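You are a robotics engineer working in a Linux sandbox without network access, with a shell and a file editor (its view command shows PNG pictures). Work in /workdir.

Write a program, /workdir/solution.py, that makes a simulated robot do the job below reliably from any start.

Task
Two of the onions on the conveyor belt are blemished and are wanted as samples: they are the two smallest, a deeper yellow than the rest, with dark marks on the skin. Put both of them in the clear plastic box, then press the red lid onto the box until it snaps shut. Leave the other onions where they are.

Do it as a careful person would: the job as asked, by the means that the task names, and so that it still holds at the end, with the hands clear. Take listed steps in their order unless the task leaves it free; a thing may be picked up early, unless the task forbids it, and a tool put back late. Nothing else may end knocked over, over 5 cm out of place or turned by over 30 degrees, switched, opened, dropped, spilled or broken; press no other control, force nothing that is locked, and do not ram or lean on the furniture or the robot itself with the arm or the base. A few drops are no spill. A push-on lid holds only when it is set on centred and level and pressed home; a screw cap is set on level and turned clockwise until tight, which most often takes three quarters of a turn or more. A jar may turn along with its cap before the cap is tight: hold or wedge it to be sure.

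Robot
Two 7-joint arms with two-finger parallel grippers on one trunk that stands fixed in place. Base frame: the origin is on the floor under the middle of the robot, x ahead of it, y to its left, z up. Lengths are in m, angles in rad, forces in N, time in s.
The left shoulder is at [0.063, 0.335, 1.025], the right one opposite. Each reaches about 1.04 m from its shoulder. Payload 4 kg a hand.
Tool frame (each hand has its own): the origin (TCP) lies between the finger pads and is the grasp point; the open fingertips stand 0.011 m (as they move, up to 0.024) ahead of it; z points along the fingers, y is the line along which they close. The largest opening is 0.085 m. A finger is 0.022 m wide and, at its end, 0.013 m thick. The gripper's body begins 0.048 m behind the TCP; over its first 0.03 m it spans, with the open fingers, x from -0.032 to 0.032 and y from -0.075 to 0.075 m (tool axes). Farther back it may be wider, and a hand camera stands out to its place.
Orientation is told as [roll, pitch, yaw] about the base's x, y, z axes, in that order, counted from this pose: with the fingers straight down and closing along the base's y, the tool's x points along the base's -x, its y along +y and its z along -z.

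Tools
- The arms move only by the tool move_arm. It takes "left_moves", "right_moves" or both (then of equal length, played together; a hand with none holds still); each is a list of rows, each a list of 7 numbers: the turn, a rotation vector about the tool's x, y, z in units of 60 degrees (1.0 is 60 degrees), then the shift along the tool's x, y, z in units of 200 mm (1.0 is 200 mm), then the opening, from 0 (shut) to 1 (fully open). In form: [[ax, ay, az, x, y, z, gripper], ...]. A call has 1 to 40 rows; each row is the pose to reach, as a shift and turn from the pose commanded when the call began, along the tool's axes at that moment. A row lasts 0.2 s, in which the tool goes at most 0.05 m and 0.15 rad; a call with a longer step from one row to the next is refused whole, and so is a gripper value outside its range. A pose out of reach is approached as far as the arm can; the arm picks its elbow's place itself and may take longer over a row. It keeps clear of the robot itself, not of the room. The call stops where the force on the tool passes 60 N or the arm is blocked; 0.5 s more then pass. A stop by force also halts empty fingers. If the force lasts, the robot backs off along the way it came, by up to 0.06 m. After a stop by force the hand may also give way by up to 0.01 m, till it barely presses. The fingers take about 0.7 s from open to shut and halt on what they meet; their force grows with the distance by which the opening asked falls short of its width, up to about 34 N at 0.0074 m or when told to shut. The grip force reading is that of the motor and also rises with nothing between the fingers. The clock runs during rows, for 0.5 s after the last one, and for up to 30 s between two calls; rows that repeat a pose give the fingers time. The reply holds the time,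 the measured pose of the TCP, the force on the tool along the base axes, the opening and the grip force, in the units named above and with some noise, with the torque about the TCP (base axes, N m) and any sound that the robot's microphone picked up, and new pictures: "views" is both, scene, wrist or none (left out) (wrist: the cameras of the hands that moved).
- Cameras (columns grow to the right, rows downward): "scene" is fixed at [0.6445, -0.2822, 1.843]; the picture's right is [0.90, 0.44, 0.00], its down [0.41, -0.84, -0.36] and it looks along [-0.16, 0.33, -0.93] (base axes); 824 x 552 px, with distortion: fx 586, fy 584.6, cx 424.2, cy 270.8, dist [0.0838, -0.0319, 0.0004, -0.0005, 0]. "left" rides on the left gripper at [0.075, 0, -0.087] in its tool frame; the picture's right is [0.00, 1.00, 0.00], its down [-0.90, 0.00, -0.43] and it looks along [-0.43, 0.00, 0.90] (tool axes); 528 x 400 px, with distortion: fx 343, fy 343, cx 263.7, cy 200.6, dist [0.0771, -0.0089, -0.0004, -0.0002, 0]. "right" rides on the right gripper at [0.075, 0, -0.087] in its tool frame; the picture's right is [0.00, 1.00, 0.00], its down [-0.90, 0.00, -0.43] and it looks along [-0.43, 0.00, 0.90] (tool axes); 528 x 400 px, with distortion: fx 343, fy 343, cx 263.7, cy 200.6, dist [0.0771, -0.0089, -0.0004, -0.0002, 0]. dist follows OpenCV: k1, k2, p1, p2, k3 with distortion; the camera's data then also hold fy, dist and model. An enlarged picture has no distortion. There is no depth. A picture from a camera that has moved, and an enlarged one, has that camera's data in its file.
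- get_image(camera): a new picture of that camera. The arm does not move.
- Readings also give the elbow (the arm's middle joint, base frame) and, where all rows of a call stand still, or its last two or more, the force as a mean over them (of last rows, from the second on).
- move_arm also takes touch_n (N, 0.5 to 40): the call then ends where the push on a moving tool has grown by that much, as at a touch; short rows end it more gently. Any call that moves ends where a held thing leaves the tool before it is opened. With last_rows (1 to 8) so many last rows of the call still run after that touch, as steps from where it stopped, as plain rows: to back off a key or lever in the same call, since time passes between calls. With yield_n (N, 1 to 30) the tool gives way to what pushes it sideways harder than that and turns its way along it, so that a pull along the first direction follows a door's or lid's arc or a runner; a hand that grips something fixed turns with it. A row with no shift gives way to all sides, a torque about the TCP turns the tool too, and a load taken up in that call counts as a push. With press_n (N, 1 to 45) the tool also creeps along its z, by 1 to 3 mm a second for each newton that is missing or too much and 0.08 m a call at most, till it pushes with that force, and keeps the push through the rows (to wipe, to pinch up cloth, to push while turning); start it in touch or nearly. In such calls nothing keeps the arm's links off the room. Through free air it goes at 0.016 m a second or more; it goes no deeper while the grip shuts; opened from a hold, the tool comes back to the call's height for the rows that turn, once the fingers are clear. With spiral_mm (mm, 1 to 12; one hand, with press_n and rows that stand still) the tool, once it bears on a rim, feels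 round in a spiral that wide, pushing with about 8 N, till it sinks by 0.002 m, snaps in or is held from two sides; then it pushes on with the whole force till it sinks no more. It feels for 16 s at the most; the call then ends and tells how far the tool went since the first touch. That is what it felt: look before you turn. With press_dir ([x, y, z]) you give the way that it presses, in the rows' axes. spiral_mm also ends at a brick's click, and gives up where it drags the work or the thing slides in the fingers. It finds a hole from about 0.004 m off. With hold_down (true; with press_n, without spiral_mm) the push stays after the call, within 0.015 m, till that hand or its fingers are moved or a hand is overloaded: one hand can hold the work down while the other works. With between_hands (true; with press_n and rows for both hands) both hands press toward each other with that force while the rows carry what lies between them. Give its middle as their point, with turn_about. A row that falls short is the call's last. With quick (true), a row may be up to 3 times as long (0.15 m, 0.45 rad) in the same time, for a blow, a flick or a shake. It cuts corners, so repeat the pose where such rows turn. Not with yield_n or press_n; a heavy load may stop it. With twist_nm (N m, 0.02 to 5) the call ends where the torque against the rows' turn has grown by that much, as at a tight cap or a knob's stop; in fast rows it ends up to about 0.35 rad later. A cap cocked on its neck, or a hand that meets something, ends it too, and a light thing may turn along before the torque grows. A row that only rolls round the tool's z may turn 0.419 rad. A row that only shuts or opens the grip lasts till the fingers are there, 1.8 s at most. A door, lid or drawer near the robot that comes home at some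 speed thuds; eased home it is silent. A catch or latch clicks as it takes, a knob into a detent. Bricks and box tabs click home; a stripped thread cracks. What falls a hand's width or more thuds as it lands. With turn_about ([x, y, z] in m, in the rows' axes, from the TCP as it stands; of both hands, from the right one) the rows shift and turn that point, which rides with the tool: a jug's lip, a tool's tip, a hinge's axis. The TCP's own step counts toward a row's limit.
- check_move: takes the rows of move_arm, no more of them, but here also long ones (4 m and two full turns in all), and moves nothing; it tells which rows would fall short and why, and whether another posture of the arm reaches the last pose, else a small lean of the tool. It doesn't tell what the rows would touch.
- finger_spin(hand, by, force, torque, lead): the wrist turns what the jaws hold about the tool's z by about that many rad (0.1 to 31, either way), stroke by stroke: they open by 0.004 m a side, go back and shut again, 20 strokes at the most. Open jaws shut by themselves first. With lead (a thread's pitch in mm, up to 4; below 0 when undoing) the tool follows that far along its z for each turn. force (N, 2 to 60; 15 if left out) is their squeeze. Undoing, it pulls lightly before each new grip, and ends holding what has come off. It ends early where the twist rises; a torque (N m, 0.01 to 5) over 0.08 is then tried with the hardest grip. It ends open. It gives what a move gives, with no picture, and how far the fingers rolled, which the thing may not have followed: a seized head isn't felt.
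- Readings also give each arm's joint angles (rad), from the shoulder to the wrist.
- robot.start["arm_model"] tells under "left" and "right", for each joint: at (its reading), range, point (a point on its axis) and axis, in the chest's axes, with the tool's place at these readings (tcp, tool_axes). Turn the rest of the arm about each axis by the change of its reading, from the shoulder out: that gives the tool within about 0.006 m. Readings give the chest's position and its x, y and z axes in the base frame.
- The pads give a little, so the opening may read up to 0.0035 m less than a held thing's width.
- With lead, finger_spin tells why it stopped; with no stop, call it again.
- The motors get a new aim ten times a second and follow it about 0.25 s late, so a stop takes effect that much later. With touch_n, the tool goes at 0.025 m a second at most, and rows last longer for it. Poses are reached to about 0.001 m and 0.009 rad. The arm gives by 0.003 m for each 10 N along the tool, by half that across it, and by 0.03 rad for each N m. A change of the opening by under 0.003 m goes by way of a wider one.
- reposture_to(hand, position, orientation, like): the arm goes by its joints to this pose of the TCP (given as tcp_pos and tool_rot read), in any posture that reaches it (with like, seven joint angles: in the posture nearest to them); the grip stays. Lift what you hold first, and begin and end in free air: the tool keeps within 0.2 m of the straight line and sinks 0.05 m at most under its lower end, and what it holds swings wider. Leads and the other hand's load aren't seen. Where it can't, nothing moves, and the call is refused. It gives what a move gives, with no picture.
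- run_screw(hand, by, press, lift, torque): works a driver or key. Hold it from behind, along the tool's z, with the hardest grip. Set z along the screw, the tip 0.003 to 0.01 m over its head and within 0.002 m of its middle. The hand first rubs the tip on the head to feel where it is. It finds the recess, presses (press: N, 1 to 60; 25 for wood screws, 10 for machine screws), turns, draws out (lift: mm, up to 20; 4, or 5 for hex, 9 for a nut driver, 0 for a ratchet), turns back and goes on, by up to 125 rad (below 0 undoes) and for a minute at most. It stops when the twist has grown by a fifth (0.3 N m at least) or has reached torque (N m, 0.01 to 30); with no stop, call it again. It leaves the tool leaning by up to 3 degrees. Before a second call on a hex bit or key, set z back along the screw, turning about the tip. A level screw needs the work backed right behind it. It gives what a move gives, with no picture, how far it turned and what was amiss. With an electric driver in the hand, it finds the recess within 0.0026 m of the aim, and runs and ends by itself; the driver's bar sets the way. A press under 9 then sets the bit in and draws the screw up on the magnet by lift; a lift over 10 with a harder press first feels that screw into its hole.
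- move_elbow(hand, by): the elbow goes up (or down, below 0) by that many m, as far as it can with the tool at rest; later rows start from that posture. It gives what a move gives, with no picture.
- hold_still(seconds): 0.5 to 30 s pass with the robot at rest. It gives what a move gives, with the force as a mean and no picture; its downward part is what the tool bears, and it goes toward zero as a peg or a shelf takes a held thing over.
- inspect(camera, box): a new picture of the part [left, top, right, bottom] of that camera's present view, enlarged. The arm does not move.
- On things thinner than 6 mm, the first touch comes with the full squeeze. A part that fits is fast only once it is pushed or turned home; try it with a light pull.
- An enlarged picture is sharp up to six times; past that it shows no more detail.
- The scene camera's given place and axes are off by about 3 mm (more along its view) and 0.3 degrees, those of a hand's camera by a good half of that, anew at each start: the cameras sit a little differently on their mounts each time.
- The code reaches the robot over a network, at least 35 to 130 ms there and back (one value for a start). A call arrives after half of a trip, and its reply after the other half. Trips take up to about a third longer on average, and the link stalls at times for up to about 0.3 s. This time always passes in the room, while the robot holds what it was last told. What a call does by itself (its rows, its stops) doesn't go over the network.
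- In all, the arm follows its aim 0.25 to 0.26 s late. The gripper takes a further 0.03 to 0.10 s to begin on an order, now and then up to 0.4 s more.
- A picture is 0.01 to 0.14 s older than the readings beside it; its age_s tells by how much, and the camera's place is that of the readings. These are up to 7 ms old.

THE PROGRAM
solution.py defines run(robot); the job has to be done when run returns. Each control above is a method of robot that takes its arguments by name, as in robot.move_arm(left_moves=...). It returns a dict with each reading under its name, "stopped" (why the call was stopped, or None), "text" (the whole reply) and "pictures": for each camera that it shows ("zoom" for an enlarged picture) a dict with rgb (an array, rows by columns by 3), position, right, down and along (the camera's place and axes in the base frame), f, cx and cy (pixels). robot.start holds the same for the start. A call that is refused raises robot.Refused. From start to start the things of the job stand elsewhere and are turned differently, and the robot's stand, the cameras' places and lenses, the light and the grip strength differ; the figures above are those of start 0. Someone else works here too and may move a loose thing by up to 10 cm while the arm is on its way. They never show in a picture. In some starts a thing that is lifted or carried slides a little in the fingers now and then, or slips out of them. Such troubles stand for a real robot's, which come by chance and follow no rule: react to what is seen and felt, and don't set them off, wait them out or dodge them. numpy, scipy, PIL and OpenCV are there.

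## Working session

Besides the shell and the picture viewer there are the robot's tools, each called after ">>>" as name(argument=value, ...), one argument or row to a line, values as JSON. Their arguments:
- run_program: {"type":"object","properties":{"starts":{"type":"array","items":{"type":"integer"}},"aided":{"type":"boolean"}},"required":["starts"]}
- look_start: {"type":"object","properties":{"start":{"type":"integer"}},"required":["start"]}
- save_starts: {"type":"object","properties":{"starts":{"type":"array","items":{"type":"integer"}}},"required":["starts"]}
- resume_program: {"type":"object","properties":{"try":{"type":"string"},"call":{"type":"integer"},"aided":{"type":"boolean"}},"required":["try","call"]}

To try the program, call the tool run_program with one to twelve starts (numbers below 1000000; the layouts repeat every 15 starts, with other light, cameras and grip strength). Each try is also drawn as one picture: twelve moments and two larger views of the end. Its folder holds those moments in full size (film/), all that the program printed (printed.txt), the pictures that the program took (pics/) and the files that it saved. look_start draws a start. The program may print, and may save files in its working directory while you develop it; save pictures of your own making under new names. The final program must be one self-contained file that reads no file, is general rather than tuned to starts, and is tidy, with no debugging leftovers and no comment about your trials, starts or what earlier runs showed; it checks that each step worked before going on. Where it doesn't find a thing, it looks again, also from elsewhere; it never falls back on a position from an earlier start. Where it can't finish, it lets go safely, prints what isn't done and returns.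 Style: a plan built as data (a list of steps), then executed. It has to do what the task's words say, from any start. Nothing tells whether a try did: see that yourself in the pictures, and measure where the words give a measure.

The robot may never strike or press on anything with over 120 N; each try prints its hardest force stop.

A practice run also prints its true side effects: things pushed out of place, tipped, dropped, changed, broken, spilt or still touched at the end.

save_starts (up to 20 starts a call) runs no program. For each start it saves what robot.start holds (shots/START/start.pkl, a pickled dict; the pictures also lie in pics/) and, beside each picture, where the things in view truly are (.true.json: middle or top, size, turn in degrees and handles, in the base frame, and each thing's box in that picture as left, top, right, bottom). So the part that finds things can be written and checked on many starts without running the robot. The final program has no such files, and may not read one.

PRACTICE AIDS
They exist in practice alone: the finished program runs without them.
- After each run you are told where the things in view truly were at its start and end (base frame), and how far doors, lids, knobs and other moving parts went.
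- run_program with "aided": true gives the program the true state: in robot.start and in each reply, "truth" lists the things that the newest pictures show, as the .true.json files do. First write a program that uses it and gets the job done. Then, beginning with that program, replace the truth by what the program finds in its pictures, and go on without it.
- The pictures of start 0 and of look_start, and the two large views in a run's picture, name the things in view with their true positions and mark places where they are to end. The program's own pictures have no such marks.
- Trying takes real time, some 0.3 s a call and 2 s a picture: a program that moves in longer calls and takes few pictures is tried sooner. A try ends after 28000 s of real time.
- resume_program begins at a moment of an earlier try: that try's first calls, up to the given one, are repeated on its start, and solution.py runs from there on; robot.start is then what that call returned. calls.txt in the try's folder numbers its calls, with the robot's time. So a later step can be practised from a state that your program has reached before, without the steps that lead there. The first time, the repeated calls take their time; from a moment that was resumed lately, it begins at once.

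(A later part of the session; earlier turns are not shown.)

>>> run_program(
  starts=[8,9,10,11,12,13,14,15,16,17,18,19],
  aided=true,
)

```text
start 8: the program ran to its end; ended at 447 s after 164 calls; force stops 0; side effects: none; picture: runs/020_start8/film.png
truly, at the start (base frame, m): blemished onion middle [0.8, 0.225, 0.882], turned 32.0 degrees; sample box middle [0.598, 0.063, 0.899], turned 95.0 degrees; blemished onion middle [0.858, -0.277, 0.882], turned -180.0 degrees; lid middle [0.64, -0.307, 0.868], turned 0.0 degrees
truly, at the end (base frame, m): blemished onion middle [0.8, 0.225, 0.882], turned 32.0 degrees; sample box middle [0.598, 0.063, 0.899], turned 95.0 degrees; blemished onion middle [0.583, 0.087, 0.885], turned -147.0 degrees
Setback: the onion is not where it was.
Setback: no blemished onion is to be seen.
Setback: no blemished onion is to be seen.
Setback: the onion is not where it was.
Setback: the onion is not where it was.
Setback: no blemished onion is to be seen.
Setback: no blemished onion is to be seen.
Setback: the onion is not where it was.
Setback: no blemished onion is to be seen.
Not achieved: the second blemished onion is in the box; the lid lies centred and level on the box; the lid has snapped shut.

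start 9: the program ran to its end; ended at 196 s after 74 calls; force stops 0; side effects: none; picture: runs/020_start9/film.png
truly, at the start (base frame, m): blemished onion middle [0.928, 0.24, 0.882], turned 56.0 degrees; sample box middle [0.574, 0.209, 0.899], turned -84.0 degrees; blemished onion middle [0.818, -0.204, 0.882], turned -7.0 degrees; lid middle [0.64, -0.171, 0.868], turned 0.0 degrees
truly, at the end (base frame, m): 
Both samples are in the box and the lid is shut.

start 10: the program ran to its end; ended at 171 s after 71 calls; force stops 0; side effects: none; picture: runs/020_start10/film.png
truly, at the start (base frame, m): blemished onion middle [0.876, 0.399, 0.882], turned 92.0 degrees; sample box middle [0.594, 0.264, 0.899], turned 127.0 degrees; blemished onion middle [0.808, 0.065, 0.882], turned 32.0 degrees; lid middle [0.64, 0.013, 0.868], turned 0.0 degrees; onion middle [0.724, -0.147, 0.883], turned 0.0 degrees; onion middle [0.778, 0.364, 0.885], turned 0.0 degrees
truly, at the end (base frame, m): 
Both samples are in the box and the lid is shut.

start 11: the program ran to its end; ended at 216 s after 91 calls; force stops 0; side effects: none; picture: runs/020_start11/film.png
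truly, at the start (base frame, m): blemished onion middle [0.823, 0.168, 0.882], turned -88.0 degrees; sample box middle [0.658, 0.283, 0.899], turned 68.0 degrees; blemished onion middle [0.948, 0.019, 0.882], turned 155.0 degrees; lid middle [0.69, -0.063, 0.868], turned 0.0 degrees
truly, at the end (base frame, m): sample box middle [0.659, 0.285, 0.899], turned 68.0 degrees
Setback: the left arm stopped in row 4 (left hand): the held thing left the tool; the commanded pose is now the measured one.
Both samples are in the box and the lid is shut.

start 12: the program ran to its end; ended at 293 s after 116 calls; force stops 0; side effects: none; picture: runs/020_start12/film.png
truly, at the start (base frame, m): blemished onion middle [0.848, 0.28, 0.882], turned 66.0 degrees; sample box middle [0.54, 0.038, 0.899], turned 77.0 degrees; blemished onion middle [0.755, -0.13, 0.882], turned 162.0 degrees; lid middle [0.59, -0.199, 0.868], turned 0.0 degrees; onion middle [0.674, -0.359, 0.883], turned 0.0 degrees
truly, at the end (base frame, m): sample box middle [0.541, 0.039, 0.899], turned 77.0 degrees
Setback: the lid's end did not go over the rim.
Setback: the right arm stopped in row 4 (right hand): the held thing left the tool; the commanded pose is now the measured one.
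Both samples are in the box and the lid is shut.

start 13: the program ran to its end; ended at 174 s after 72 calls; force stops 0; side effects: none; picture: runs/020_start13/film.png
truly, at the start (base frame, m): blemished onion middle [0.811, 0.122, 0.882], turned 88.0 degrees; sample box middle [0.618, 0.381, 0.899], turned 94.0 degrees; blemished onion middle [0.889, -0.053, 0.882], turned 76.0 degrees
truly, at the end (base frame, m): sample box middle [0.618, 0.384, 0.899], turned 94.0 degrees; lid middle [0.618, 0.384, 0.946], turned 94.0 degrees
Both samples are in the box and the lid is shut.

start 14: the program ran to its end; ended at 187 s after 75 calls; force stops 0; side effects: none; picture: runs/020_start14/film.png
truly, at the start (base frame, m): blemished onion middle [0.796, 0.399, 0.882], turned 62.0 degrees; sample box middle [0.576, 0.206, 0.899], turned 101.0 degrees; blemished onion middle [0.924, -0.074, 0.882], turned 97.0 degrees; lid middle [0.64, -0.049, 0.868], turned 0.0 degrees
truly, at the end (base frame, m): 
Both samples are in the box and the lid is shut.

start 15: the program ran to its end; ended at 197 s after 77 calls; force stops 0; side effects: none; picture: runs/020_start15/film.png
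truly, at the start (base frame, m): blemished onion middle [0.728, 0.219, 0.882], turned 29.0 degrees; sample box middle [0.547, 0.072, 0.899], turned -144.0 degrees; blemished onion middle [0.757, -0.181, 0.882], turned -65.0 degrees; lid middle [0.59, -0.228, 0.868], turned 0.0 degrees
truly, at the end (base frame, m): sample box middle [0.549, 0.075, 0.899], turned -144.0 degrees
Both samples are in the box and the lid is shut.

start 16: the program ran to its end; ended at 173 s after 73 calls; force stops 0; side effects: none; picture: runs/020_start16/film.png
truly, at the start (base frame, m): blemished onion middle [0.778, 0.262, 0.882], turned 86.0 degrees; sample box middle [0.61, 0.39, 0.899], turned -162.0 degrees; blemished onion middle [0.9, 0.072, 0.882], turned 100.0 degrees; lid middle [0.64, 0.015, 0.868], turned 0.0 degrees; onion middle [0.778, 0.365, 0.885], turned 0.0 degrees
truly, at the end (base frame, m): sample box middle [0.611, 0.39, 0.899], turned -161.0 degrees; lid middle [0.611, 0.39, 0.946], turned 19.0 degrees
Both samples are in the box and the lid is shut.

start 17: the program ran to its end; ended at 211 s after 89 calls; force stops 0; side effects: none; picture: runs/020_start17/film.png
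truly, at the start (base frame, m): blemished onion middle [0.77, 0.13, 0.882], turned -67.0 degrees; sample box middle [0.622, 0.308, 0.899], turned -68.0 degrees; blemished onion middle [0.878, -0.027, 0.882], turned 46.0 degrees; lid middle [0.64, -0.038, 0.868], turned 0.0 degrees
truly, at the end (base frame, m): 
Setback: the left arm stopped in row 2 (left hand): the held thing left the tool; the commanded pose is now the measured one.
Both samples are in the box and the lid is shut.

start 18: the program ran to its end; ended at 194 s after 75 calls; force stops 0; side effects: none; picture: runs/020_start18/film.png
truly, at the start (base frame, m): blemished onion middle [0.879, -0.028, 0.882], turned -75.0 degrees; sample box middle [0.6, 0.09, 0.899], turned 143.0 degrees; blemished onion middle [0.917, -0.137, 0.882], turned 98.0 degrees; lid middle [0.64, -0.114, 0.868], turned 0.0 degrees; onion middle [0.724, -0.274, 0.883], turned 0.0 degrees; onion middle [0.778, 0.236, 0.885], turned 0.0 degrees
truly, at the end (base frame, m): 
Both samples are in the box and the lid is shut.

start 19: the program ran to its end; ended at 200 s after 76 calls; force stops 0; side effects: none; picture: runs/020_start19/film.png
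truly, at the start (base frame, m): blemished onion middle [0.78, 0.367, 0.882], turned -95.0 degrees; sample box middle [0.689, 0.029, 0.899], turned -172.0 degrees; blemished onion middle [0.818, -0.212, 0.882], turned -153.0 degrees; lid middle [0.64, -0.169, 0.868], turned 0.0 degrees
truly, at the end (base frame, m): 
Both samples are in the box and the lid is shut.
```

```bash
cd /workdir; ls; ls runs | tail -30; wc -l src/*; cat src/a_head.py src/b_vision.py
```

```text
build.py
dev
pics
runs
shots
solution.py
src
start0
008_start0
009_start0
013_start0
014_start0
015_start0
016_start1
016_start2
016_start3
016_start4
016_start5
016_start6
016_start7
017_start5
018_start7
019_start2
019_start4
019_start6
019_start7
020_start10
020_start11
020_start12
020_start13
020_start14
020_start15
020_start16
020_start17
020_start18
020_start19
020_start8
020_start9
  117 src/a_head.py
  346 src/b_vision.py
  207 src/c_arm.py
  174 src/d_plan.py
  375 src/e_job.py
   66 src/z_dbg.py
 1285 total
"""Put the two blemished onions in the clear box, then snap the red lid onto it."""
import copy
import itertools
import math
from dataclasses import dataclass
from typing import Callable

import cv2
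import numpy as np
from scipy.optimize import least_squares
from scipy.spatial.transform import Rotation

UP = np.array([0.0, 0.0, 1.0])
RAD = math.radians

# The part of the belt within reach, and the belt's height until it has been measured.
WORK_AREA = (0.42, 1.10, -0.70, 0.70)
NOMINAL_BELT_Z = 0.85

# Outlines are (half length, half width, corner radius). A box's pose is that of the middle
# of its top; a lid's pose is that of the middle of its top.
BOX_OUTLINE = (0.101, 0.066, 0.026)
BOX_HEIGHT = 0.098
BOX_LIP = 0.005
BOX_TAPER = 0.007
BOX_FLOOR = 0.003
LID_OUTLINE = (0.105, 0.070, 0.030)
LID_SKIRT = 0.017
LID_HEIGHT = 0.027
LID_TAB_HALF_WIDTH = 0.025
LID_RIM_WIDTH = 0.014
LID_RECESS = 0.004
LID_OVER_BOX = 0.0085
SAMPLE_RADIUS = 0.0325


# ---------------------------------------------------------------- geometry

def unit(vector):
    return vector / np.linalg.norm(vector, axis=-1, keepdims=True)


def turn(rotation_vector):
    return Rotation.from_rotvec(rotation_vector).as_matrix()


def wrap(angle):
    return (angle + math.pi) % (2 * math.pi) - math.pi


@dataclass
class Pose:
    """A place and three axes (the columns), in the base frame or in another pose's frame."""
    at: np.ndarray
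    axes: np.ndarray

    def __mul__(self, other):
        return Pose(self.to_base(other.at), self.axes @ other.axes)

    def inverse(self):
        return Pose(-self.at @ self.axes, self.axes.T)

    def to_base(self, points):
        return self.at + np.asarray(points) @ self.axes.T

    def to_local(self, points):
        return (np.asarray(points) - self.at) @ self.axes

    def shifted(self, shift):
        return Pose(self.at + shift, self.axes)

    def turned(self, rotation_vector, about):
        rotation = turn(rotation_vector)
        return Pose(about + rotation @ (self.at - about), rotation @ self.axes)

    def gap(self, other):
        """The distance and the angle to another pose."""
        return np.linalg.norm(other.at - self.at), Rotation.from_matrix(self.axes.T @ other.axes).magnitude()

    @property
    def tilt(self):
        return math.acos(min(1.0, abs(self.axes[2, 2])))

    @property
    def yaw(self):
        return math.atan2(self.axes[1, 0], self.axes[0, 0])


def level_pose(at, yaw):
    return Pose(np.array(at, float), turn(yaw * UP))


def outline_distance(outline, points):
    """Signed distance of points from a rounded rectangle in the xy plane, negative inside."""
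    half_length, half_width, radius = outline
    x = np.abs(points[..., 0]) - half_length + radius
    y = np.abs(points[..., 1]) - half_width + radius
    return np.hypot(np.maximum(x, 0), np.maximum(y, 0)) + np.minimum(np.maximum(x, y), 0) - radius


def outline_points(outline, spacing=0.004):
    """Points round a rounded rectangle, with their outward normals."""
    half_length, half_width, radius = outline
    hubs = [np.array([sx * (half_length - radius), sy * (half_width - radius), 0.0])
            for sx, sy in ((1, 1), (-1, 1), (-1, -1), (1, -1))]
    points, normals = [], []
    for k, hub in enumerate(hubs):
        for angle in np.linspace(k, k + 1, round(1.6 * radius / spacing)) * math.pi / 2:
            normals.append(np.array([math.cos(angle), math.sin(angle), 0.0]))
            points.append(hub + radius * normals[-1])
        side = hubs[(k + 1) % 4] - hub
        for share in np.linspace(0, 1, round(np.linalg.norm(side) / spacing))[1:-1]:
            normals.append(normals[-1])
            points.append(hub + share * side + radius * normals[-1])
    return np.array(points), np.array(normals)


# ---------------------------------------------------------------- pictures

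class Picture:
    """A camera's picture, read by points of the base frame."""

    def __init__(self, data):
        self.rgb = np.asarray(data["rgb"], np.float32)
        axes = np.array([data["right"], data["down"], data["along"]], float).T
        self.camera = Pose(np.array(data["position"], float), Rotation.from_matrix(axes).as_matrix())
        self.focal = np.array([data["f"], data.get("fy", data["f"])])
        self.centre = np.array([data["cx"], data["cy"]])
        self.distortion = data.get("dist", np.zeros(5))
        self.hidden = np.pad(np.zeros(np.array(self.rgb.shape[:2]) - 4, np.uint8), 2, constant_values=1)

    def project(self, points):
        local = self.camera.to_local(points)
        depth = np.maximum(local[..., 2], 1e-3)
        x, y = np.clip(local[..., 0] / depth, -1.5, 1.5), np.clip(local[..., 1] / depth, -1.5, 1.5)
        k1, k2, p1, p2, k3 = self.distortion
        r2 = x * x + y * y
        gain = 1 + r2 * (k1 + r2 * (k2 + r2 * k3))
        bent = np.stack([x * gain + 2 * p1 * x * y + p2 * (r2 + 2 * x * x),
                         y * gain + 2 * p2 * x * y + p1 * (r2 + 2 * y * y)], -1)
        return bent * self.focal + self.centre

    def hide(self, points):
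        """Mark what lies behind a convex body, given by its points, as not shown."""
        hull = cv2.convexHull(self.project(points).astype(np.int32))
        cv2.fillConvexPoly(self.hidden, hull, 1)
        cv2.polylines(self.hidden, [hull], True, 1, 7)

    def without_lid(self):
        """The same picture, with all that is red marked as not shown."""
        other = copy.copy(self)
        red = cv2.morphologyEx((redness(self.rgb) > 25).astype(np.uint8), cv2.MORPH_OPEN, np.ones((3, 3)))
        other.hidden = self.hidden | cv2.dilate(red, np.ones((5, 5)))
        return other

    def shows(self, points):
        pixels = np.clip(self.project(points), 0, np.array(self.hidden.shape[::-1]) - 1).astype(int)
        return self.hidden[pixels[..., 1], pixels[..., 0]] == 0

    def colours(self, points):
        """The colours at a two-dimensional array of points."""
        pixels = self.project(points).astype(np.float32)
        return cv2.remap(self.rgb, pixels[..., 0], pixels[..., 1], cv2.INTER_LINEAR,
                         borderMode=cv2.BORDER_REPLICATE)

    def rays(self, points):
        return unit(points - self.camera.at)

    def at_height(self, points, z):
        """Where the lines of sight through points meet a level plane."""
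        rays = points - self.camera.at
        return self.camera.at + rays * (z - self.camera.at[2]) / rays[..., 2:]


CELL = 0.002


def level_grid(area, z):
    x, y = np.meshgrid(np.arange(area[0], area[1], CELL), np.arange(area[2], area[3], CELL))
    return np.stack([x, y, np.full_like(x, z)], -1)


def area_round(point, reach):
    return point[0] - reach, point[0] + reach, point[1] - reach, point[1] + reach


def disc(radius):
    return cv2.getStructuringElement(cv2.MORPH_ELLIPSE, (2 * round(radius / CELL) + 1,) * 2)


def redness(rgb):
    return rgb[..., 0] - rgb[..., 1] - np.abs(rgb[..., 1] - rgb[..., 2])


def lightness(rgb):
    return np.log(rgb.mean(-1) + 20)


def yellowness(rgb):
    return np.minimum(rgb[..., 0], rgb[..., 1]) - rgb[..., 2]


def onion_tone(rgb):
    """High on onion skin, whether pale or deep yellow."""
    return rgb[..., 1] + 1.5 * np.clip(yellowness(rgb), 0, 60)


# ---------------------------------------------------------------- box and lid

def match_outline(grid, layers, outline, yaws):
    """Best level pose of an outline; each layer is (map, bright band, dark bands) across it."""
    side = np.arange(-65, 66) * CELL
    offsets = np.stack([*np.meshgrid(side, side), np.zeros((131, 131))], -1)
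    best_score, best_pose = -np.inf, None
    for yaw in yaws:
        distance = outline_distance(outline, offsets @ turn(yaw * UP))
        score = 0
        for evidence, bright, darks in layers:
            bands = [((distance >= low) & (distance < high)).astype(np.float32) for low, high in [bright, *darks]]
            kernel = bands[0] / bands[0].sum() - sum(bands[1:]) / sum(bands[1:]).sum()
            score = score + cv2.filter2D(evidence.astype(np.float32), -1, kernel, borderType=cv2.BORDER_CONSTANT)
        peak = np.unravel_index(np.argmax(score), score.shape)
        if score[peak] > best_score:
            best_score, best_pose = score[peak], level_pose(grid[peak], yaw)
    return best_pose


def edge_offsets(picture, points, tangents, channel, reach, half_band=None):
    """Across each point of a contour, the offset of the strongest edge (or bright band)."""
    across = unit(np.cross(picture.rays(points), tangents))
    step = 0.00025
    offsets = np.arange(-reach - 0.005, reach + 0.005, step)
    line = points[:, None] + offsets[None, :, None] * across[:, None]
    profile = sum(channel(picture.colours(line + slide * tangents[:, None])) for slide in (-0.0012, 0, 0.0012)) / 3
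    pixel = np.median(np.linalg.norm(points - picture.camera.at, axis=1)) / picture.focal[0]
    profile = cv2.GaussianBlur(profile.astype(np.float32), (0, 1), max(1.0, 0.6 * pixel / step))
    lag = max(2, round(pixel / step))
    fall = np.roll(profile, lag, 1) - np.roll(profile, -lag, 1)
    if half_band:
        half = round(half_band / step)
        fall = np.roll(fall, -half, 1) - np.roll(fall, half, 1)
    fall[:, np.abs(offsets) > reach] = -np.inf
    strength = np.where(picture.shows(line).all(1), fall.max(1), np.nan)
    return across, offsets[fall.argmax(1)], strength


def box_contour(picture, pose, reach):
    points, normals = outline_points(BOX_OUTLINE)
    points = points - (normals + UP) * BOX_LIP / 2
    tangents = np.cross(UP, normals) @ pose.axes.T
    across, offsets, strength = edge_offsets(picture, pose.to_base(points), tangents, lightness, reach, BOX_LIP / 2)
    return points, across, offsets, strength / 0.12


def lid_contour(picture, pose, reach):
    points, normals = outline_points(LID_OUTLINE)
    profile = np.array([(0, LID_SKIRT), (0, 0.003), (0.0005, 0.0013), (0.0015, 0.0004), (0.003, 0)])
    options = points[:, None] - normals[:, None] * profile[:, :1] - UP * profile[:, 1:]
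    sight = options - pose.to_local(picture.camera.at)
    outermost = np.argmax(np.einsum("ijk,ik->ij", sight, normals) / np.abs(sight[..., 2]), 1)
    on_tab = (outermost == 0) & (np.abs(points[:, 1]) < LID_TAB_HALF_WIDTH + 0.008)
    points = options[np.arange(len(points)), outermost][~on_tab]
    tangents = np.cross(UP, normals[~on_tab]) @ pose.axes.T
    across, offsets, strength = edge_offsets(picture, pose.to_base(points), tangents, redness, reach)
    return points, across, offsets, strength / 25


@dataclass
class Fit:
    """A fitted pose, the share of the contour in view that agrees, and the share in view."""
    pose: Pose
    agreement: float
    in_view: float


def fit_contour(contour, pictures, pose, leeway, reaches=(0.007, 0.004, 0.0025, 0.002)):
    """Pull a pose onto its contour in the pictures.

    leeway holds how far (m, rad) the pose is expected to be off along and about its own axes.
    """
    start, change, leeway = pose, np.zeros(6), np.array(leeway, float)

    def changed(by):
        return start * Pose(by[:3], turn(by[3:]))

    for reach in reaches:
        found = [contour(picture, pose, reach) for picture in pictures]
        points, across, offsets, strength = (np.concatenate(part) for part in zip(*found))
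        seen = pose.to_base(points) + offsets[:, None] * across
        weight = np.clip(np.nan_to_num(strength) - 0.3, 0, 1)

        def misses(scaled):
            return np.einsum("ij,ij->i", changed(scaled * leeway).to_base(points) - seen, across)

        def cost(scaled):
            miss = misses(scaled) / (reach / 4)
            return np.concatenate([weight * miss / np.sqrt(1 + miss ** 2), scaled])

        change = least_squares(cost, change, max_nfev=25).x
        pose = changed(change * leeway)
    visible = ~np.isnan(strength)
    agrees = (weight > 0.3) & (np.abs(misses(change)) < 0.0012)
    return Fit(pose, agrees.sum() / max(1, visible.sum()), visible.mean())


LEVEL = (0.02, 0.02, 0.0005, 1e-5, 1e-5, 0.2)
LEVEL_ANY_HEIGHT = (0.02, 0.02, 0.02, 1e-5, 1e-5, 0.2)
ANY_POSE = (0.02, 0.02, 0.03, 0.3, 0.3, 0.2)
IN_THE_JAWS = (0.001, 0.006, 0.0003, 0.01, 0.01, 0.02)
ALL_YAWS = np.arange(0, math.pi, RAD(3))


def match_box(picture, area, rim_z, yaws):
    """The box shows as a thin bright rim round a patch that is lighter than the belt."""
    grid = level_grid(area, rim_z - BOX_LIP / 2)
    rgb, visible = picture.colours(grid), picture.shows(grid)
    grey = visible & (np.ptp(rgb, axis=-1) < 0.25 * rgb.max(-1))
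    light = cv2.GaussianBlur(lightness(rgb), (0, 0), 0.6)
    ridge = np.clip(cv2.morphologyEx(light, cv2.MORPH_TOPHAT, disc(0.005)) / 0.1, 0, 1) * grey
    patch = np.clip((light - cv2.erode(light, disc(0.03))) / 0.5, 0, 1) * grey
    layers = [(ridge, (-0.0045, -0.0005), [(-0.011, -0.006), (0.001, 0.006)]),
              (0.7 * patch, (-0.03, 0), [(0.002, 0.02)])]
    return match_outline(grid, layers, BOX_OUTLINE, yaws).shifted(UP * BOX_LIP / 2)


def find_box(picture, area, rim_z):
    picture = picture.without_lid()
    fit = fit_contour(box_contour, [picture], match_box(picture, area, rim_z, ALL_YAWS), LEVEL_ANY_HEIGHT)
    dbg('  find_box %.2f %.2f' % (fit.agreement, fit.in_view))  #dbg
    return fit.pose if fit.agreement > 0.5 and fit.in_view > 0.5 else None


def follow_box(picture, known):
    """Find the box from a part of its rim, where it was last seen or not far from there."""
    picture = picture.without_lid()
    fit = fit_contour(box_contour, [picture], known, LEVEL)
    dbg('  follow_box %.2f %.2f' % (fit.agreement, fit.in_view))  #dbg
    if fit.agreement < 0.8:
        guess = match_box(picture, area_round(known.at, 0.25), known.at[2], known.yaw + np.radians(range(-45, 46, 3)))
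        fit = max(fit, fit_contour(box_contour, [picture], guess, LEVEL), key=lambda option: option.agreement)
        dbg('  follow_box wide %.2f %.2f' % (fit.agreement, fit.in_view))  #dbg
    return fit.pose if fit.agreement > 0.7 and fit.in_view > 0.1 else None


def lid_body():
    top = outline_points(LID_OUTLINE)[0]
    return np.concatenate([top - UP * 0.002, top - UP * LID_SKIRT,
                           top[np.abs(top[:, 1]) < LID_TAB_HALF_WIDTH] - UP * LID_HEIGHT])


def match_lid(picture, area, top_z):
    """Poses, level or tilted, whose silhouette spans the largest red patch; the best comes first."""
    grid = level_grid(area, top_z)
    visible = picture.shows(grid).astype(np.uint8)
    red = cv2.morphologyEx((redness(picture.colours(grid)) > 25) * visible, cv2.MORPH_OPEN, disc(0.003))
    _, labels, stats, _ = cv2.connectedComponentsWithStats(red)
    sizes = stats[1:, cv2.CC_STAT_AREA] * CELL ** 2
    if not np.any(sizes > 0.004):
        return []
    patch = labels == 1 + sizes.argmax()
    points, near_hidden = grid[patch], cv2.erode(visible, disc(0.006), borderValue=0)[patch] == 0
    angles = np.arange(48) * math.pi / 24
    directions = np.array([np.cos(angles), np.sin(angles), np.zeros(48)])
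    spans = points @ directions
    cut_off, spans = near_hidden[spans.argmax(0)], spans.max(0) + CELL / 2
    long_axis = np.linalg.eigh(np.cov(points[:, :2].T))[1][:, 1]
    start, body = level_pose(points.mean(0), math.atan2(long_axis[1], long_axis[0])), lid_body()

    def misses(change):
        pose = start * Pose(change[:3], turn(change[3:]))
        miss = (picture.at_height(pose.to_base(body), top_z) @ directions).max(0) - spans
        return np.append(np.where(cut_off, np.minimum(miss, 0), miss), change[2:5] * (0.02, 0.002, 0.002))

    turns = [(0, 0, 0), (0.7, 0, 0), (-0.7, 0, 0), (0, 0.5, 0), (0, -0.5, 0), (0.5, 0, 1.5), (-0.5, 0, 1.5)]
    found = sorted((least_squares(misses, [0, 0, 0, *rotation], x_scale=[0.01] * 3 + [0.1] * 3, max_nfev=30)
                    for rotation in turns), key=lambda result: result.cost)
    poses = [start * Pose(result.x[:3], turn(result.x[3:])) for result in found]
    return [pose for pose in poses if pose.axes[2, 2] > 0.2]


def find_lid(picture, area, top_z):
    best = Fit(None, 0.0, 0.0)
    for guess in match_lid(picture, area, top_z):
        fit = fit_contour(lid_contour, [picture], guess, ANY_POSE)
        if fit.in_view > 0.5 and fit.agreement > best.agreement:
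            best = fit
        if best.agreement > 0.92:
            break
    dbg('  find_lid %.2f %.2f' % (best.agreement, best.in_view))  #dbg
    return best.pose if best.agreement > 0.55 else None


# ---------------------------------------------------------------- onions

@dataclass(eq=False)
class Onion:
    at: np.ndarray
    radius: float
    yellow: float
    marks: float
    clear_edge: float


def measure_onion(picture, at):
    """Fit a circle to the silhouette round a point and read the skin inside it."""
    angles = np.arange(60) * math.pi / 30
    radii = np.arange(0.018, 0.052, 0.00025)
    radius = None
    for _ in range(3):
        ray = picture.rays(at)
        first = unit(np.cross(ray, picture.camera.axes[:, 1]))
        plane = np.array([first, np.cross(ray, first)])
        spokes = np.stack([np.cos(angles), np.sin(angles)], 1)
        points = at + radii[None, :, None] * (spokes @ plane)[:, None]
        rgb = picture.colours(points)
        tone = cv2.GaussianBlur(onion_tone(rgb), (0, 1), 3)
        fall = np.roll(tone, 7, 1) - np.roll(tone, -7, 1)
        fall[:, :7] = fall[:, -7:] = 0
        if radius:
            fall[:, np.abs(radii - radius) > 0.008] = 0
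        edge = fall.argmax(1)
        sharp = (fall.max(1) > 40) & picture.shows(points[np.arange(60), np.minimum(edge + 8, len(radii) - 1)])
        if sharp.sum() < 20:
            return None
        rim = spokes[sharp] * radii[edge[sharp], None]
        circle = least_squares(lambda c: np.linalg.norm(rim - c[:2], axis=1) - c[2],
                               [0, 0, np.median(radii[edge[sharp]])], loss="cauchy", f_scale=0.0015, x_scale=0.01)
        at, radius = at + circle.x[:2] @ plane, circle.x[2]
    if not 0.027 < radius < 0.045:
        return None
    inner = at + (np.sqrt(np.linspace(0.01, 0.75, 20)) * radius)[None, :, None] * (spokes @ plane)[:, None]
    skin = picture.colours(inner)[picture.shows(inner)]
    if len(skin) < 400:
        return None
    yellow = np.percentile(yellowness(skin) / (skin[:, 1] + 1), 65)
    marks = np.mean(skin[:, 1] < 0.65 * np.median(skin[:, 1]))
    return Onion(at, radius, yellow, marks, np.sum(np.abs(circle.fun) < 0.004) / 60)


def find_onions(picture, area, belt_z):
    grid = level_grid(area, belt_z + SAMPLE_RADIUS)
    rgb, visible = picture.colours(grid), picture.shows(grid)
    if visible.sum() < 100:
        return []
    tone = onion_tone(rgb)
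    dark, bright = np.percentile(tone[visible], [25, 99.5])
    skin = visible & (tone > 0.55 * dark + 0.45 * bright) & (redness(rgb) < 25)
    skin = cv2.morphologyEx(skin.astype(np.uint8), cv2.MORPH_CLOSE, disc(0.004))
    depth = cv2.GaussianBlur(cv2.distanceTransform(skin, cv2.DIST_L2, 5), (0, 0), 2) * CELL
    peaks = np.argwhere((depth == cv2.dilate(depth, disc(0.016))) & (depth > 0.012) & (depth < 0.055))
    onions = []
    for peak in peaks:
        onion = measure_onion(picture, grid[tuple(peak)])
        if onion and onion.marks < 0.2 and onion.clear_edge > (0.35 if onion.yellow > 0.02 else 0.6):
            at = picture.at_height(onion.at, belt_z + min(onion.radius, 0.036))
            onion.radius *= np.linalg.norm(at - picture.camera.at) / np.linalg.norm(onion.at - picture.camera.at)
            onion.at = at
            onions.append(onion)
    onions.sort(key=lambda onion: -onion.clear_edge)
    return [onion for k, onion in enumerate(onions)
            if all(np.linalg.norm(onion.at - other.at) > 0.045 for other in onions[:k])]
```

```bash
cd /workdir; cat src/c_arm.py src/d_plan.py
```

```text
# ---------------------------------------------------------------- the hand's shape

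FULL_OPENING = 0.085
FINGERS_DOWN = np.diag([-1.0, 1.0, -1.0])


def tool_axes(yaw, swing=(0.0, 0.0, 0.0)):
    """Fingers down and turned by yaw, then swung about a level rotation vector."""
    return turn(swing) @ turn(yaw * UP) @ FINGERS_DOWN


def lean_toward(heading, angle):
    """The swing that points the fingers toward a heading."""
    return angle * np.array([math.sin(heading), -math.cos(heading), 0.0])


def fingertip(width):
    """How far the fingertips stand ahead of the TCP; they move on an arc."""
    return math.sqrt(0.0575 ** 2 - (width / 2 - 0.0055) ** 2) - 0.033


def both_sides(blocks):
    return blocks + [(x, (-y[1], -y[0]), z) for x, y, z in blocks]


def finger_blocks(width):
    """The fingers as blocks, each a span along the tool's x, y and z."""
    half, tip = width / 2, fingertip(width)
    return both_sides([((-0.011, 0.011), (half, half + 0.014), (tip - 0.038, tip)),
                       ((-0.012, 0.012), (half, half + 0.022), (tip - 0.055, tip - 0.037)),
                       ((-0.012, 0.012), (half, half + 0.033), (tip - 0.055, tip - 0.043))])


BODY_BLOCKS = both_sides([((-0.010, 0.010), (0.045, 0.076), (-0.093, -0.033))]) + [
    ((-0.032, 0.032), (-0.045, 0.045), (-0.082, -0.048)),
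    ((-0.055, 0.032), (-0.045, 0.045), (-0.120, -0.082)),
    ((0.060, 0.100), (-0.015, 0.015), (-0.120, -0.082)),
    ((-0.055, 0.080), (-0.046, 0.046), (-0.170, -0.120)),
    ((-0.045, 0.045), (-0.045, 0.045), (-0.310, -0.170))]


def block_edges(block, spacing=0.007):
    """Points along the twelve edges of a block."""
    ticks = [np.linspace(low, high, 1 + math.ceil((high - low) / spacing)) for low, high in block]
    return np.array([point for k in range(3)
                     for point in itertools.product(*block[:k], ticks[k], *block[k + 1:])])


def hand_points(*widths):
    blocks = BODY_BLOCKS + [block for width in widths for block in finger_blocks(width)]
    return np.concatenate([block_edges(block) for block in blocks])


def ball_points(radius):
    return radius * unit(np.array([p for p in itertools.product(range(-3, 4), repeat=3) if max(map(abs, p)) == 3]))


# ---------------------------------------------------------------- moving the arms

class Setback(Exception):
    """A step went wrong in a way that another look and another try may mend."""


class Link:
    """The robot's controls, with the latest readings and whether the lid has been heard to snap."""

    def __init__(self, robot):
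        self.robot = robot
        self.readings = dict(robot.start)
        self.heard_snap = False

    def call(self, control, **arguments):
        try:
            reply = getattr(self.robot, control)(**arguments)
        except self.robot.Refused as refusal:
            raise Setback(f"{control} was refused: {refusal}") from refusal
        self.readings.update(reply)
        sounds = [line for line in reply["text"].splitlines() if line.startswith("heard")]
        self.heard_snap |= any("snap" in line for line in sounds)
        dbg_reply(control, arguments, reply)  #dbg
        return reply

    def picture(self, camera):
        return Picture(self.call("get_image", camera=camera)["pictures"][camera])


class Arm:
    WRIST_BEHIND_TCP = 0.3095
    WRIST_REACH = 0.722
    MAX_SPIN = RAD(140)
    ROW_SHIFT, ROW_TURN, ROWS_PER_CALL = 0.04, 0.12, 21

    def __init__(self, link, side):
        self.link, self.side = link, side
        self.outward = 1 if side == "left" else -1
        start = link.readings
        chest = Pose(np.array(start["chest position"]), np.array(start["chest axes"]).T)
        self.shoulder = chest.to_base(start["arm_model"][side]["point"][1])
        self.grip = self.width

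    def reading(self, name):
        return self.link.readings[f"{self.side}_{name}"]

    @property
    def pose(self):
        axes = Rotation.from_euler("xyz", self.reading("tool_rot")).as_matrix() @ FINGERS_DOWN
        return Pose(np.array(self.reading("tcp_pos")), axes)

    @property
    def width(self):
        return min(FULL_OPENING, max(0.0, self.reading("opening")))

    def heading(self, point):
        return math.atan2(point[1] - self.shoulder[1], point[0] - self.shoulder[0])

    def wrist(self, pose):
        return pose.at - self.WRIST_BEHIND_TCP * pose.axes[:, 2]

    def split(self, pose):
        """A pose's yaw, swing and spin; the spin is zero with the camera facing away from the shoulder."""
        fingers = pose.axes[:, 2]
        swing = lean_toward(math.atan2(fingers[1], fingers[0]), math.acos(np.clip(-fingers[2], -1, 1)))
        neutral = self.heading(self.wrist(pose)) + math.pi
        spin = wrap(Pose(pose.at, turn(-swing) @ pose.axes @ FINGERS_DOWN).yaw - neutral)
        return neutral + spin, swing, spin

    def stretch(self, pose):
        return np.linalg.norm(self.wrist(pose) - self.shoulder)

    def reaches(self, *poses):
        return all(self.stretch(pose) <= self.WRIST_REACH and abs(self.split(pose)[2]) <= self.MAX_SPIN
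                   for pose in poses)

    def raised(self, pose, z):
        """The pose lifted to at least a height, and drawn toward the shoulder if that is too far."""
        pose = pose.shifted(UP * max(0.0, z - pose.at[2]))
        offset = self.wrist(pose) - self.shoulder
        allowed = math.sqrt(max(0.0, self.WRIST_REACH ** 2 - offset[2] ** 2))
        return pose.shifted(offset * (1, 1, 0) * min(0.0, allowed / math.hypot(*offset[:2]) - 1))

    def aimed_at(self, point, standoff):
        """A pose from which the hand's camera looks down on a point as steeply as it can."""
        heading = self.heading(point)
        for lean in range(17, 70, 4):
            axes = tool_axes(heading + math.pi, lean_toward(heading, RAD(lean)))
            pose = Pose(point - standoff * axes @ (-0.11, 0, 1), axes)
            if self.reaches(pose):
                break
        return self.raised(pose, 0.0)

    def path(self, targets, row_shift):
        """Evenly spaced poses through the targets, turning the way that keeps the wrist in its range."""
        at, (yaw, swing, spin) = self.pose.at, self.split(self.pose)
        if abs(spin) > RAD(150) and spin * self.outward * self.reading("joint angles")[6] > 0:
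            yaw -= math.copysign(2 * math.pi, spin)
        poses = []
        for target in targets:
            end_yaw, end_swing, _ = self.split(target)
            angle = math.hypot(end_yaw - yaw, np.linalg.norm(end_swing - swing))
            count = math.ceil(max(np.linalg.norm(target.at - at) / row_shift, angle / self.ROW_TURN, 0.1))
            for share in np.arange(1, count + 1) / count:
                axes = tool_axes(yaw + share * (end_yaw - yaw), swing + share * (end_swing - swing))
                poses.append(Pose(at + share * (target.at - at), axes))
            at, yaw, swing = target.at, end_yaw, end_swing
        return poses

    def play(self, poses, **options):
        """Run poses as rows; returns why the arm stopped early, if it did."""
        for first in range(0, len(poses), self.ROWS_PER_CALL):
            origin, chunk = self.pose.inverse(), poses[first:first + self.ROWS_PER_CALL]
            rows = [[*(Rotation.from_matrix(step.axes).as_rotvec() / RAD(60)).tolist(), *(step.at / 0.2).tolist(),
                     float(self.grip / FULL_OPENING)] for step in (origin * pose for pose in chunk + chunk[-1:])]
            stopped = self.link.call("move_arm", **{f"{self.side}_moves": rows}, **options)["stopped"]
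            if stopped:
                return stopped
        return None

    def move(self, *targets, row_shift=ROW_SHIFT):
        stopped = self.play(self.path(targets, row_shift))
        if stopped:
            raise Setback(f"the {self.side} arm {stopped}")
        shift, angle = self.pose.gap(targets[-1])
        if shift > 0.02 or angle > 0.08:
            raise Setback(f"the {self.side} arm fell short")

    def settle(self, target):
        """Take out what error is left after a longer move."""
        for _ in range(2):
            shift, angle = self.pose.gap(target)
            if shift > 0.0007 or angle > 0.007:
                self.move(target)

    def feel(self, target, force, row_shift=0.004):
        """Go slowly toward a target; returns whether something was touched on the way."""
        return bool(self.play(self.path([target], row_shift), touch_n=force))

    def set_grip(self, width):
        self.grip = min(FULL_OPENING, width)
        self.play([self.pose] * 2)

    def picture(self):
        picture = self.link.picture(self.side)
        for block in finger_blocks(self.width):
            picture.hide(self.pose.to_base(block_edges(block)))
        return picture


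# ---------------------------------------------------------------- choosing poses

CARRY_HEIGHT = BOX_HEIGHT + 0.06
ONION_HOVER = 0.065
RELEASE_GAP = 0.009
PINCH_OPENING = 0.038
PINCH_HOVER = 0.03
HOOK_TILT = RAD(12)


@dataclass
class Scene:
    """What is known of the things on the belt."""
    belt_z: float
    box: Pose
    lid: Pose
    onions: list

    def in_box(self, onion):
        return outline_distance(BOX_OUTLINE, self.box.to_local(onion.at)) < 0

    @property
    def boxed(self):
        return [onion for onion in self.onions if self.in_box(onion)]

    @property
    def loose(self):
        return [onion for onion in self.onions if not self.in_box(onion)]

    @property
    def carry_z(self):
        return self.belt_z + CARRY_HEIGHT


class Relief:
    """The top surface of the belt and all that stands on it, grown sideways and upward by a margin."""

    def __init__(self, scene, margin, without=None):
        grid = level_grid(WORK_AREA, scene.belt_z)
        rim = scene.belt_z + BOX_HEIGHT + margin
        inner = -BOX_LIP - margin
        self.top = np.interp(outline_distance(BOX_OUTLINE, scene.box.to_local(grid)),
                             [inner - BOX_TAPER, inner, margin, margin + CELL],
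                             [scene.belt_z + BOX_FLOOR, rim, rim, scene.belt_z + min(margin, 0.008)])
        for onion in scene.onions:
            if onion is not without:
                bulge = (onion.radius + margin) ** 2 - np.sum((grid - onion.at)[..., :2] ** 2, -1)
                self.cover(bulge > 0, onion.at[2] + np.sqrt(np.abs(bulge)))
        if scene.lid is not without:
            normal = scene.lid.axes[:, 2]
            face = grid + UP * ((scene.lid.at - grid) @ normal / normal[2])[..., None]
            self.cover(outline_distance(LID_OUTLINE, scene.lid.to_local(face)) < margin, face[..., 2] + margin)

    def cover(self, where, heights):
        self.top = np.where(where, np.maximum(self.top, heights), self.top)

    def rise_needed(self, points):
        """How far a body, given by its points, has to be lifted to lie on or above the surface."""
        rows = np.clip(np.rint((points[..., 1] - WORK_AREA[2]) / CELL).astype(int), 0, self.top.shape[0] - 1)
        columns = np.clip(np.rint((points[..., 0] - WORK_AREA[0]) / CELL).astype(int), 0, self.top.shape[1] - 1)
        return np.max(self.top[rows, columns] - points[..., 2], -1)


@dataclass
class Choice:
    cost: float
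    pose: Pose


def cheapest(choices):
    return min(choices, key=lambda choice: choice.cost, default=Choice(math.inf, None))


def crowding(reliefs, points):
    """Zero where a body has room on all sides; it grows steeply as the room runs out."""
    return sum(weight for weight, relief in reliefs if relief.rise_needed(points) > 0)


def graded_reliefs(scene, without):
    return [(weight, Relief(scene, margin, without))
            for margin, weight in ((0.02, 0.3), (0.014, 0.5), (0.009, 1), (0.005, 2), (0.002, 4), (0, 20))]


def choose_grasp(arm, scene, onion):
    """The tool's pose round an onion: jaws level, as upright and as far from other things as it can be."""
    reliefs, points = graded_reliefs(scene, onion), hand_points(FULL_OPENING, 2 * onion.radius)
    choices = []
    for spin, lean in itertools.product(np.radians(range(-130, 131, 10)), np.radians(range(-40, 76, 5))):
        facing = arm.heading(onion.at) + spin
        pose = Pose(onion.at, tool_axes(facing + math.pi, lean_toward(facing, lean)))
        if arm.reaches(pose, pose.shifted(UP * ONION_HOVER)):
            cost = crowding(reliefs, pose.to_base(points)) + lean ** 2 + 0.3 * abs(lean) + 0.15 * spin ** 2
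            choices.append(Choice(cost, pose))
    return cheapest(choices)


def choose_release(arm, scene, radius):
    """The tool's pose for letting an onion go: as low in the box as the hand fits, leaving room for two."""
    relief = Relief(scene, 0.004)
    hand = hand_points(2 * radius, 2 * radius + RELEASE_GAP)
    body = np.concatenate([hand[hand[:, 2] > -0.125], ball_points(radius)])
    spots = np.array([(x, y, BOX_FLOOR + radius - BOX_HEIGHT)
                      for x in np.arange(-0.05, 0.051, 0.005) for y in (-0.012, 0, 0.012)])
    places = scene.box.to_base(spots)
    if scene.boxed:
        overlap = [radius + other.radius - np.linalg.norm(places - other.at, axis=1) for other in scene.boxed]
        spot_costs = 2 * np.maximum(0, np.max(overlap, 0) + 0.002)
    else:
        spot_costs = 1.5 * np.maximum(0, 0.035 - np.abs(spots[:, 0]))
    choices = []
    for yaw, roll, pitch in itertools.product(np.radians((0, 70, 90, 110, 180, 250, 270, 290)),
                                              np.radians(range(-30, 31, 10)), np.radians(range(-40, 41, 10))):
        axes = tool_axes(scene.box.yaw + yaw) @ turn((0, pitch, 0)) @ turn((roll, 0, 0))
        if arm.stretch(Pose(scene.box.at, axes)) > arm.WRIST_REACH + 0.06:
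            continue
        drops = np.maximum(0, relief.rise_needed(places[:, None] + body @ axes.T))
        costs = drops + spot_costs + 0.02 * (roll ** 2 + pitch ** 2)
        for k in np.argsort(costs)[:8]:
            pose = Pose(places[k] + UP * drops[k], axes)
            if arm.reaches(pose, pose.shifted(UP * (scene.carry_z - pose.at[2]))):
                choices.append(Choice(100 * costs[k] + 0.1 * arm.split(pose)[2] ** 2, pose))
                break
    return cheapest(choices)


def either_way(pose):
    """A box or lid looks the same after half a turn."""
    return pose, Pose(pose.at, pose.axes @ turn(math.pi * UP))


def pinch_on_lid(camera_side, lean):
    """The tool's pose, in the lid's frame, with the fingertips astride the rim at the lid's -x end."""
    axes = tool_axes(camera_side * math.pi / 2, (lean, 0, 0))
    tips = np.array([LID_RIM_WIDTH / 2 - LID_OUTLINE[0], 0, 0.011 * abs(math.sin(lean)) - LID_RECESS])
    return Pose(tips - fingertip(LID_RIM_WIDTH) * axes[:, 2], axes)


def lid_over_box(box, overhang, tilt, lift=0.0):
    """The lid's pose with its -x end on the box's rim, slid out along itself and raised at the far end."""
    seated = Pose(np.array([-overhang, 0, LID_OVER_BOX]), np.eye(3))
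    return box * seated.turned((0, -tilt, 0), np.array([-BOX_OUTLINE[0], 0, 0])).shifted(UP * lift)


def lid_showing_box(box):
    """The lid's pose from which the holding hand's camera sees the box's near end beside it."""
    return lid_over_box(box, -0.045, HOOK_TILT, 0.022)


@dataclass
class LidChoice:
    cost: float
    arm: Arm
    lid: Pose
    pinch: Pose
    box: Pose


def choose_pinch(arms, scene):
    """Which hand takes the lid by which end, and which end of the box that goes to."""
    reliefs, points = graded_reliefs(scene, scene.lid), hand_points(PINCH_OPENING, LID_RIM_WIDTH)
    choices = []
    for arm, lid, box, camera_side, lean in itertools.product(
            arms, either_way(scene.lid), either_way(scene.box), (1, -1), np.radians(range(-40, 41, 5))):
        pinch = pinch_on_lid(camera_side, lean)
        poses = [place * pinch for place in (lid, lid.shifted(UP * PINCH_HOVER), lid_showing_box(box),
                                             lid_over_box(box, -0.005, 0.0))]
        if arm.reaches(*poses):
            spins = [arm.split(pose)[2] for pose in poses]
            cost = (crowding(reliefs, poses[0].to_base(points)) + 8 * abs(lean) + 0.1 * np.ptp(spins) ** 2
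                    + 0.05 * np.max(np.abs(spins)) ** 2 + 2 * max(map(arm.stretch, poses)))
            choices.append(LidChoice(cost, arm, lid, pinch, box))
    return cheapest(choices)
```

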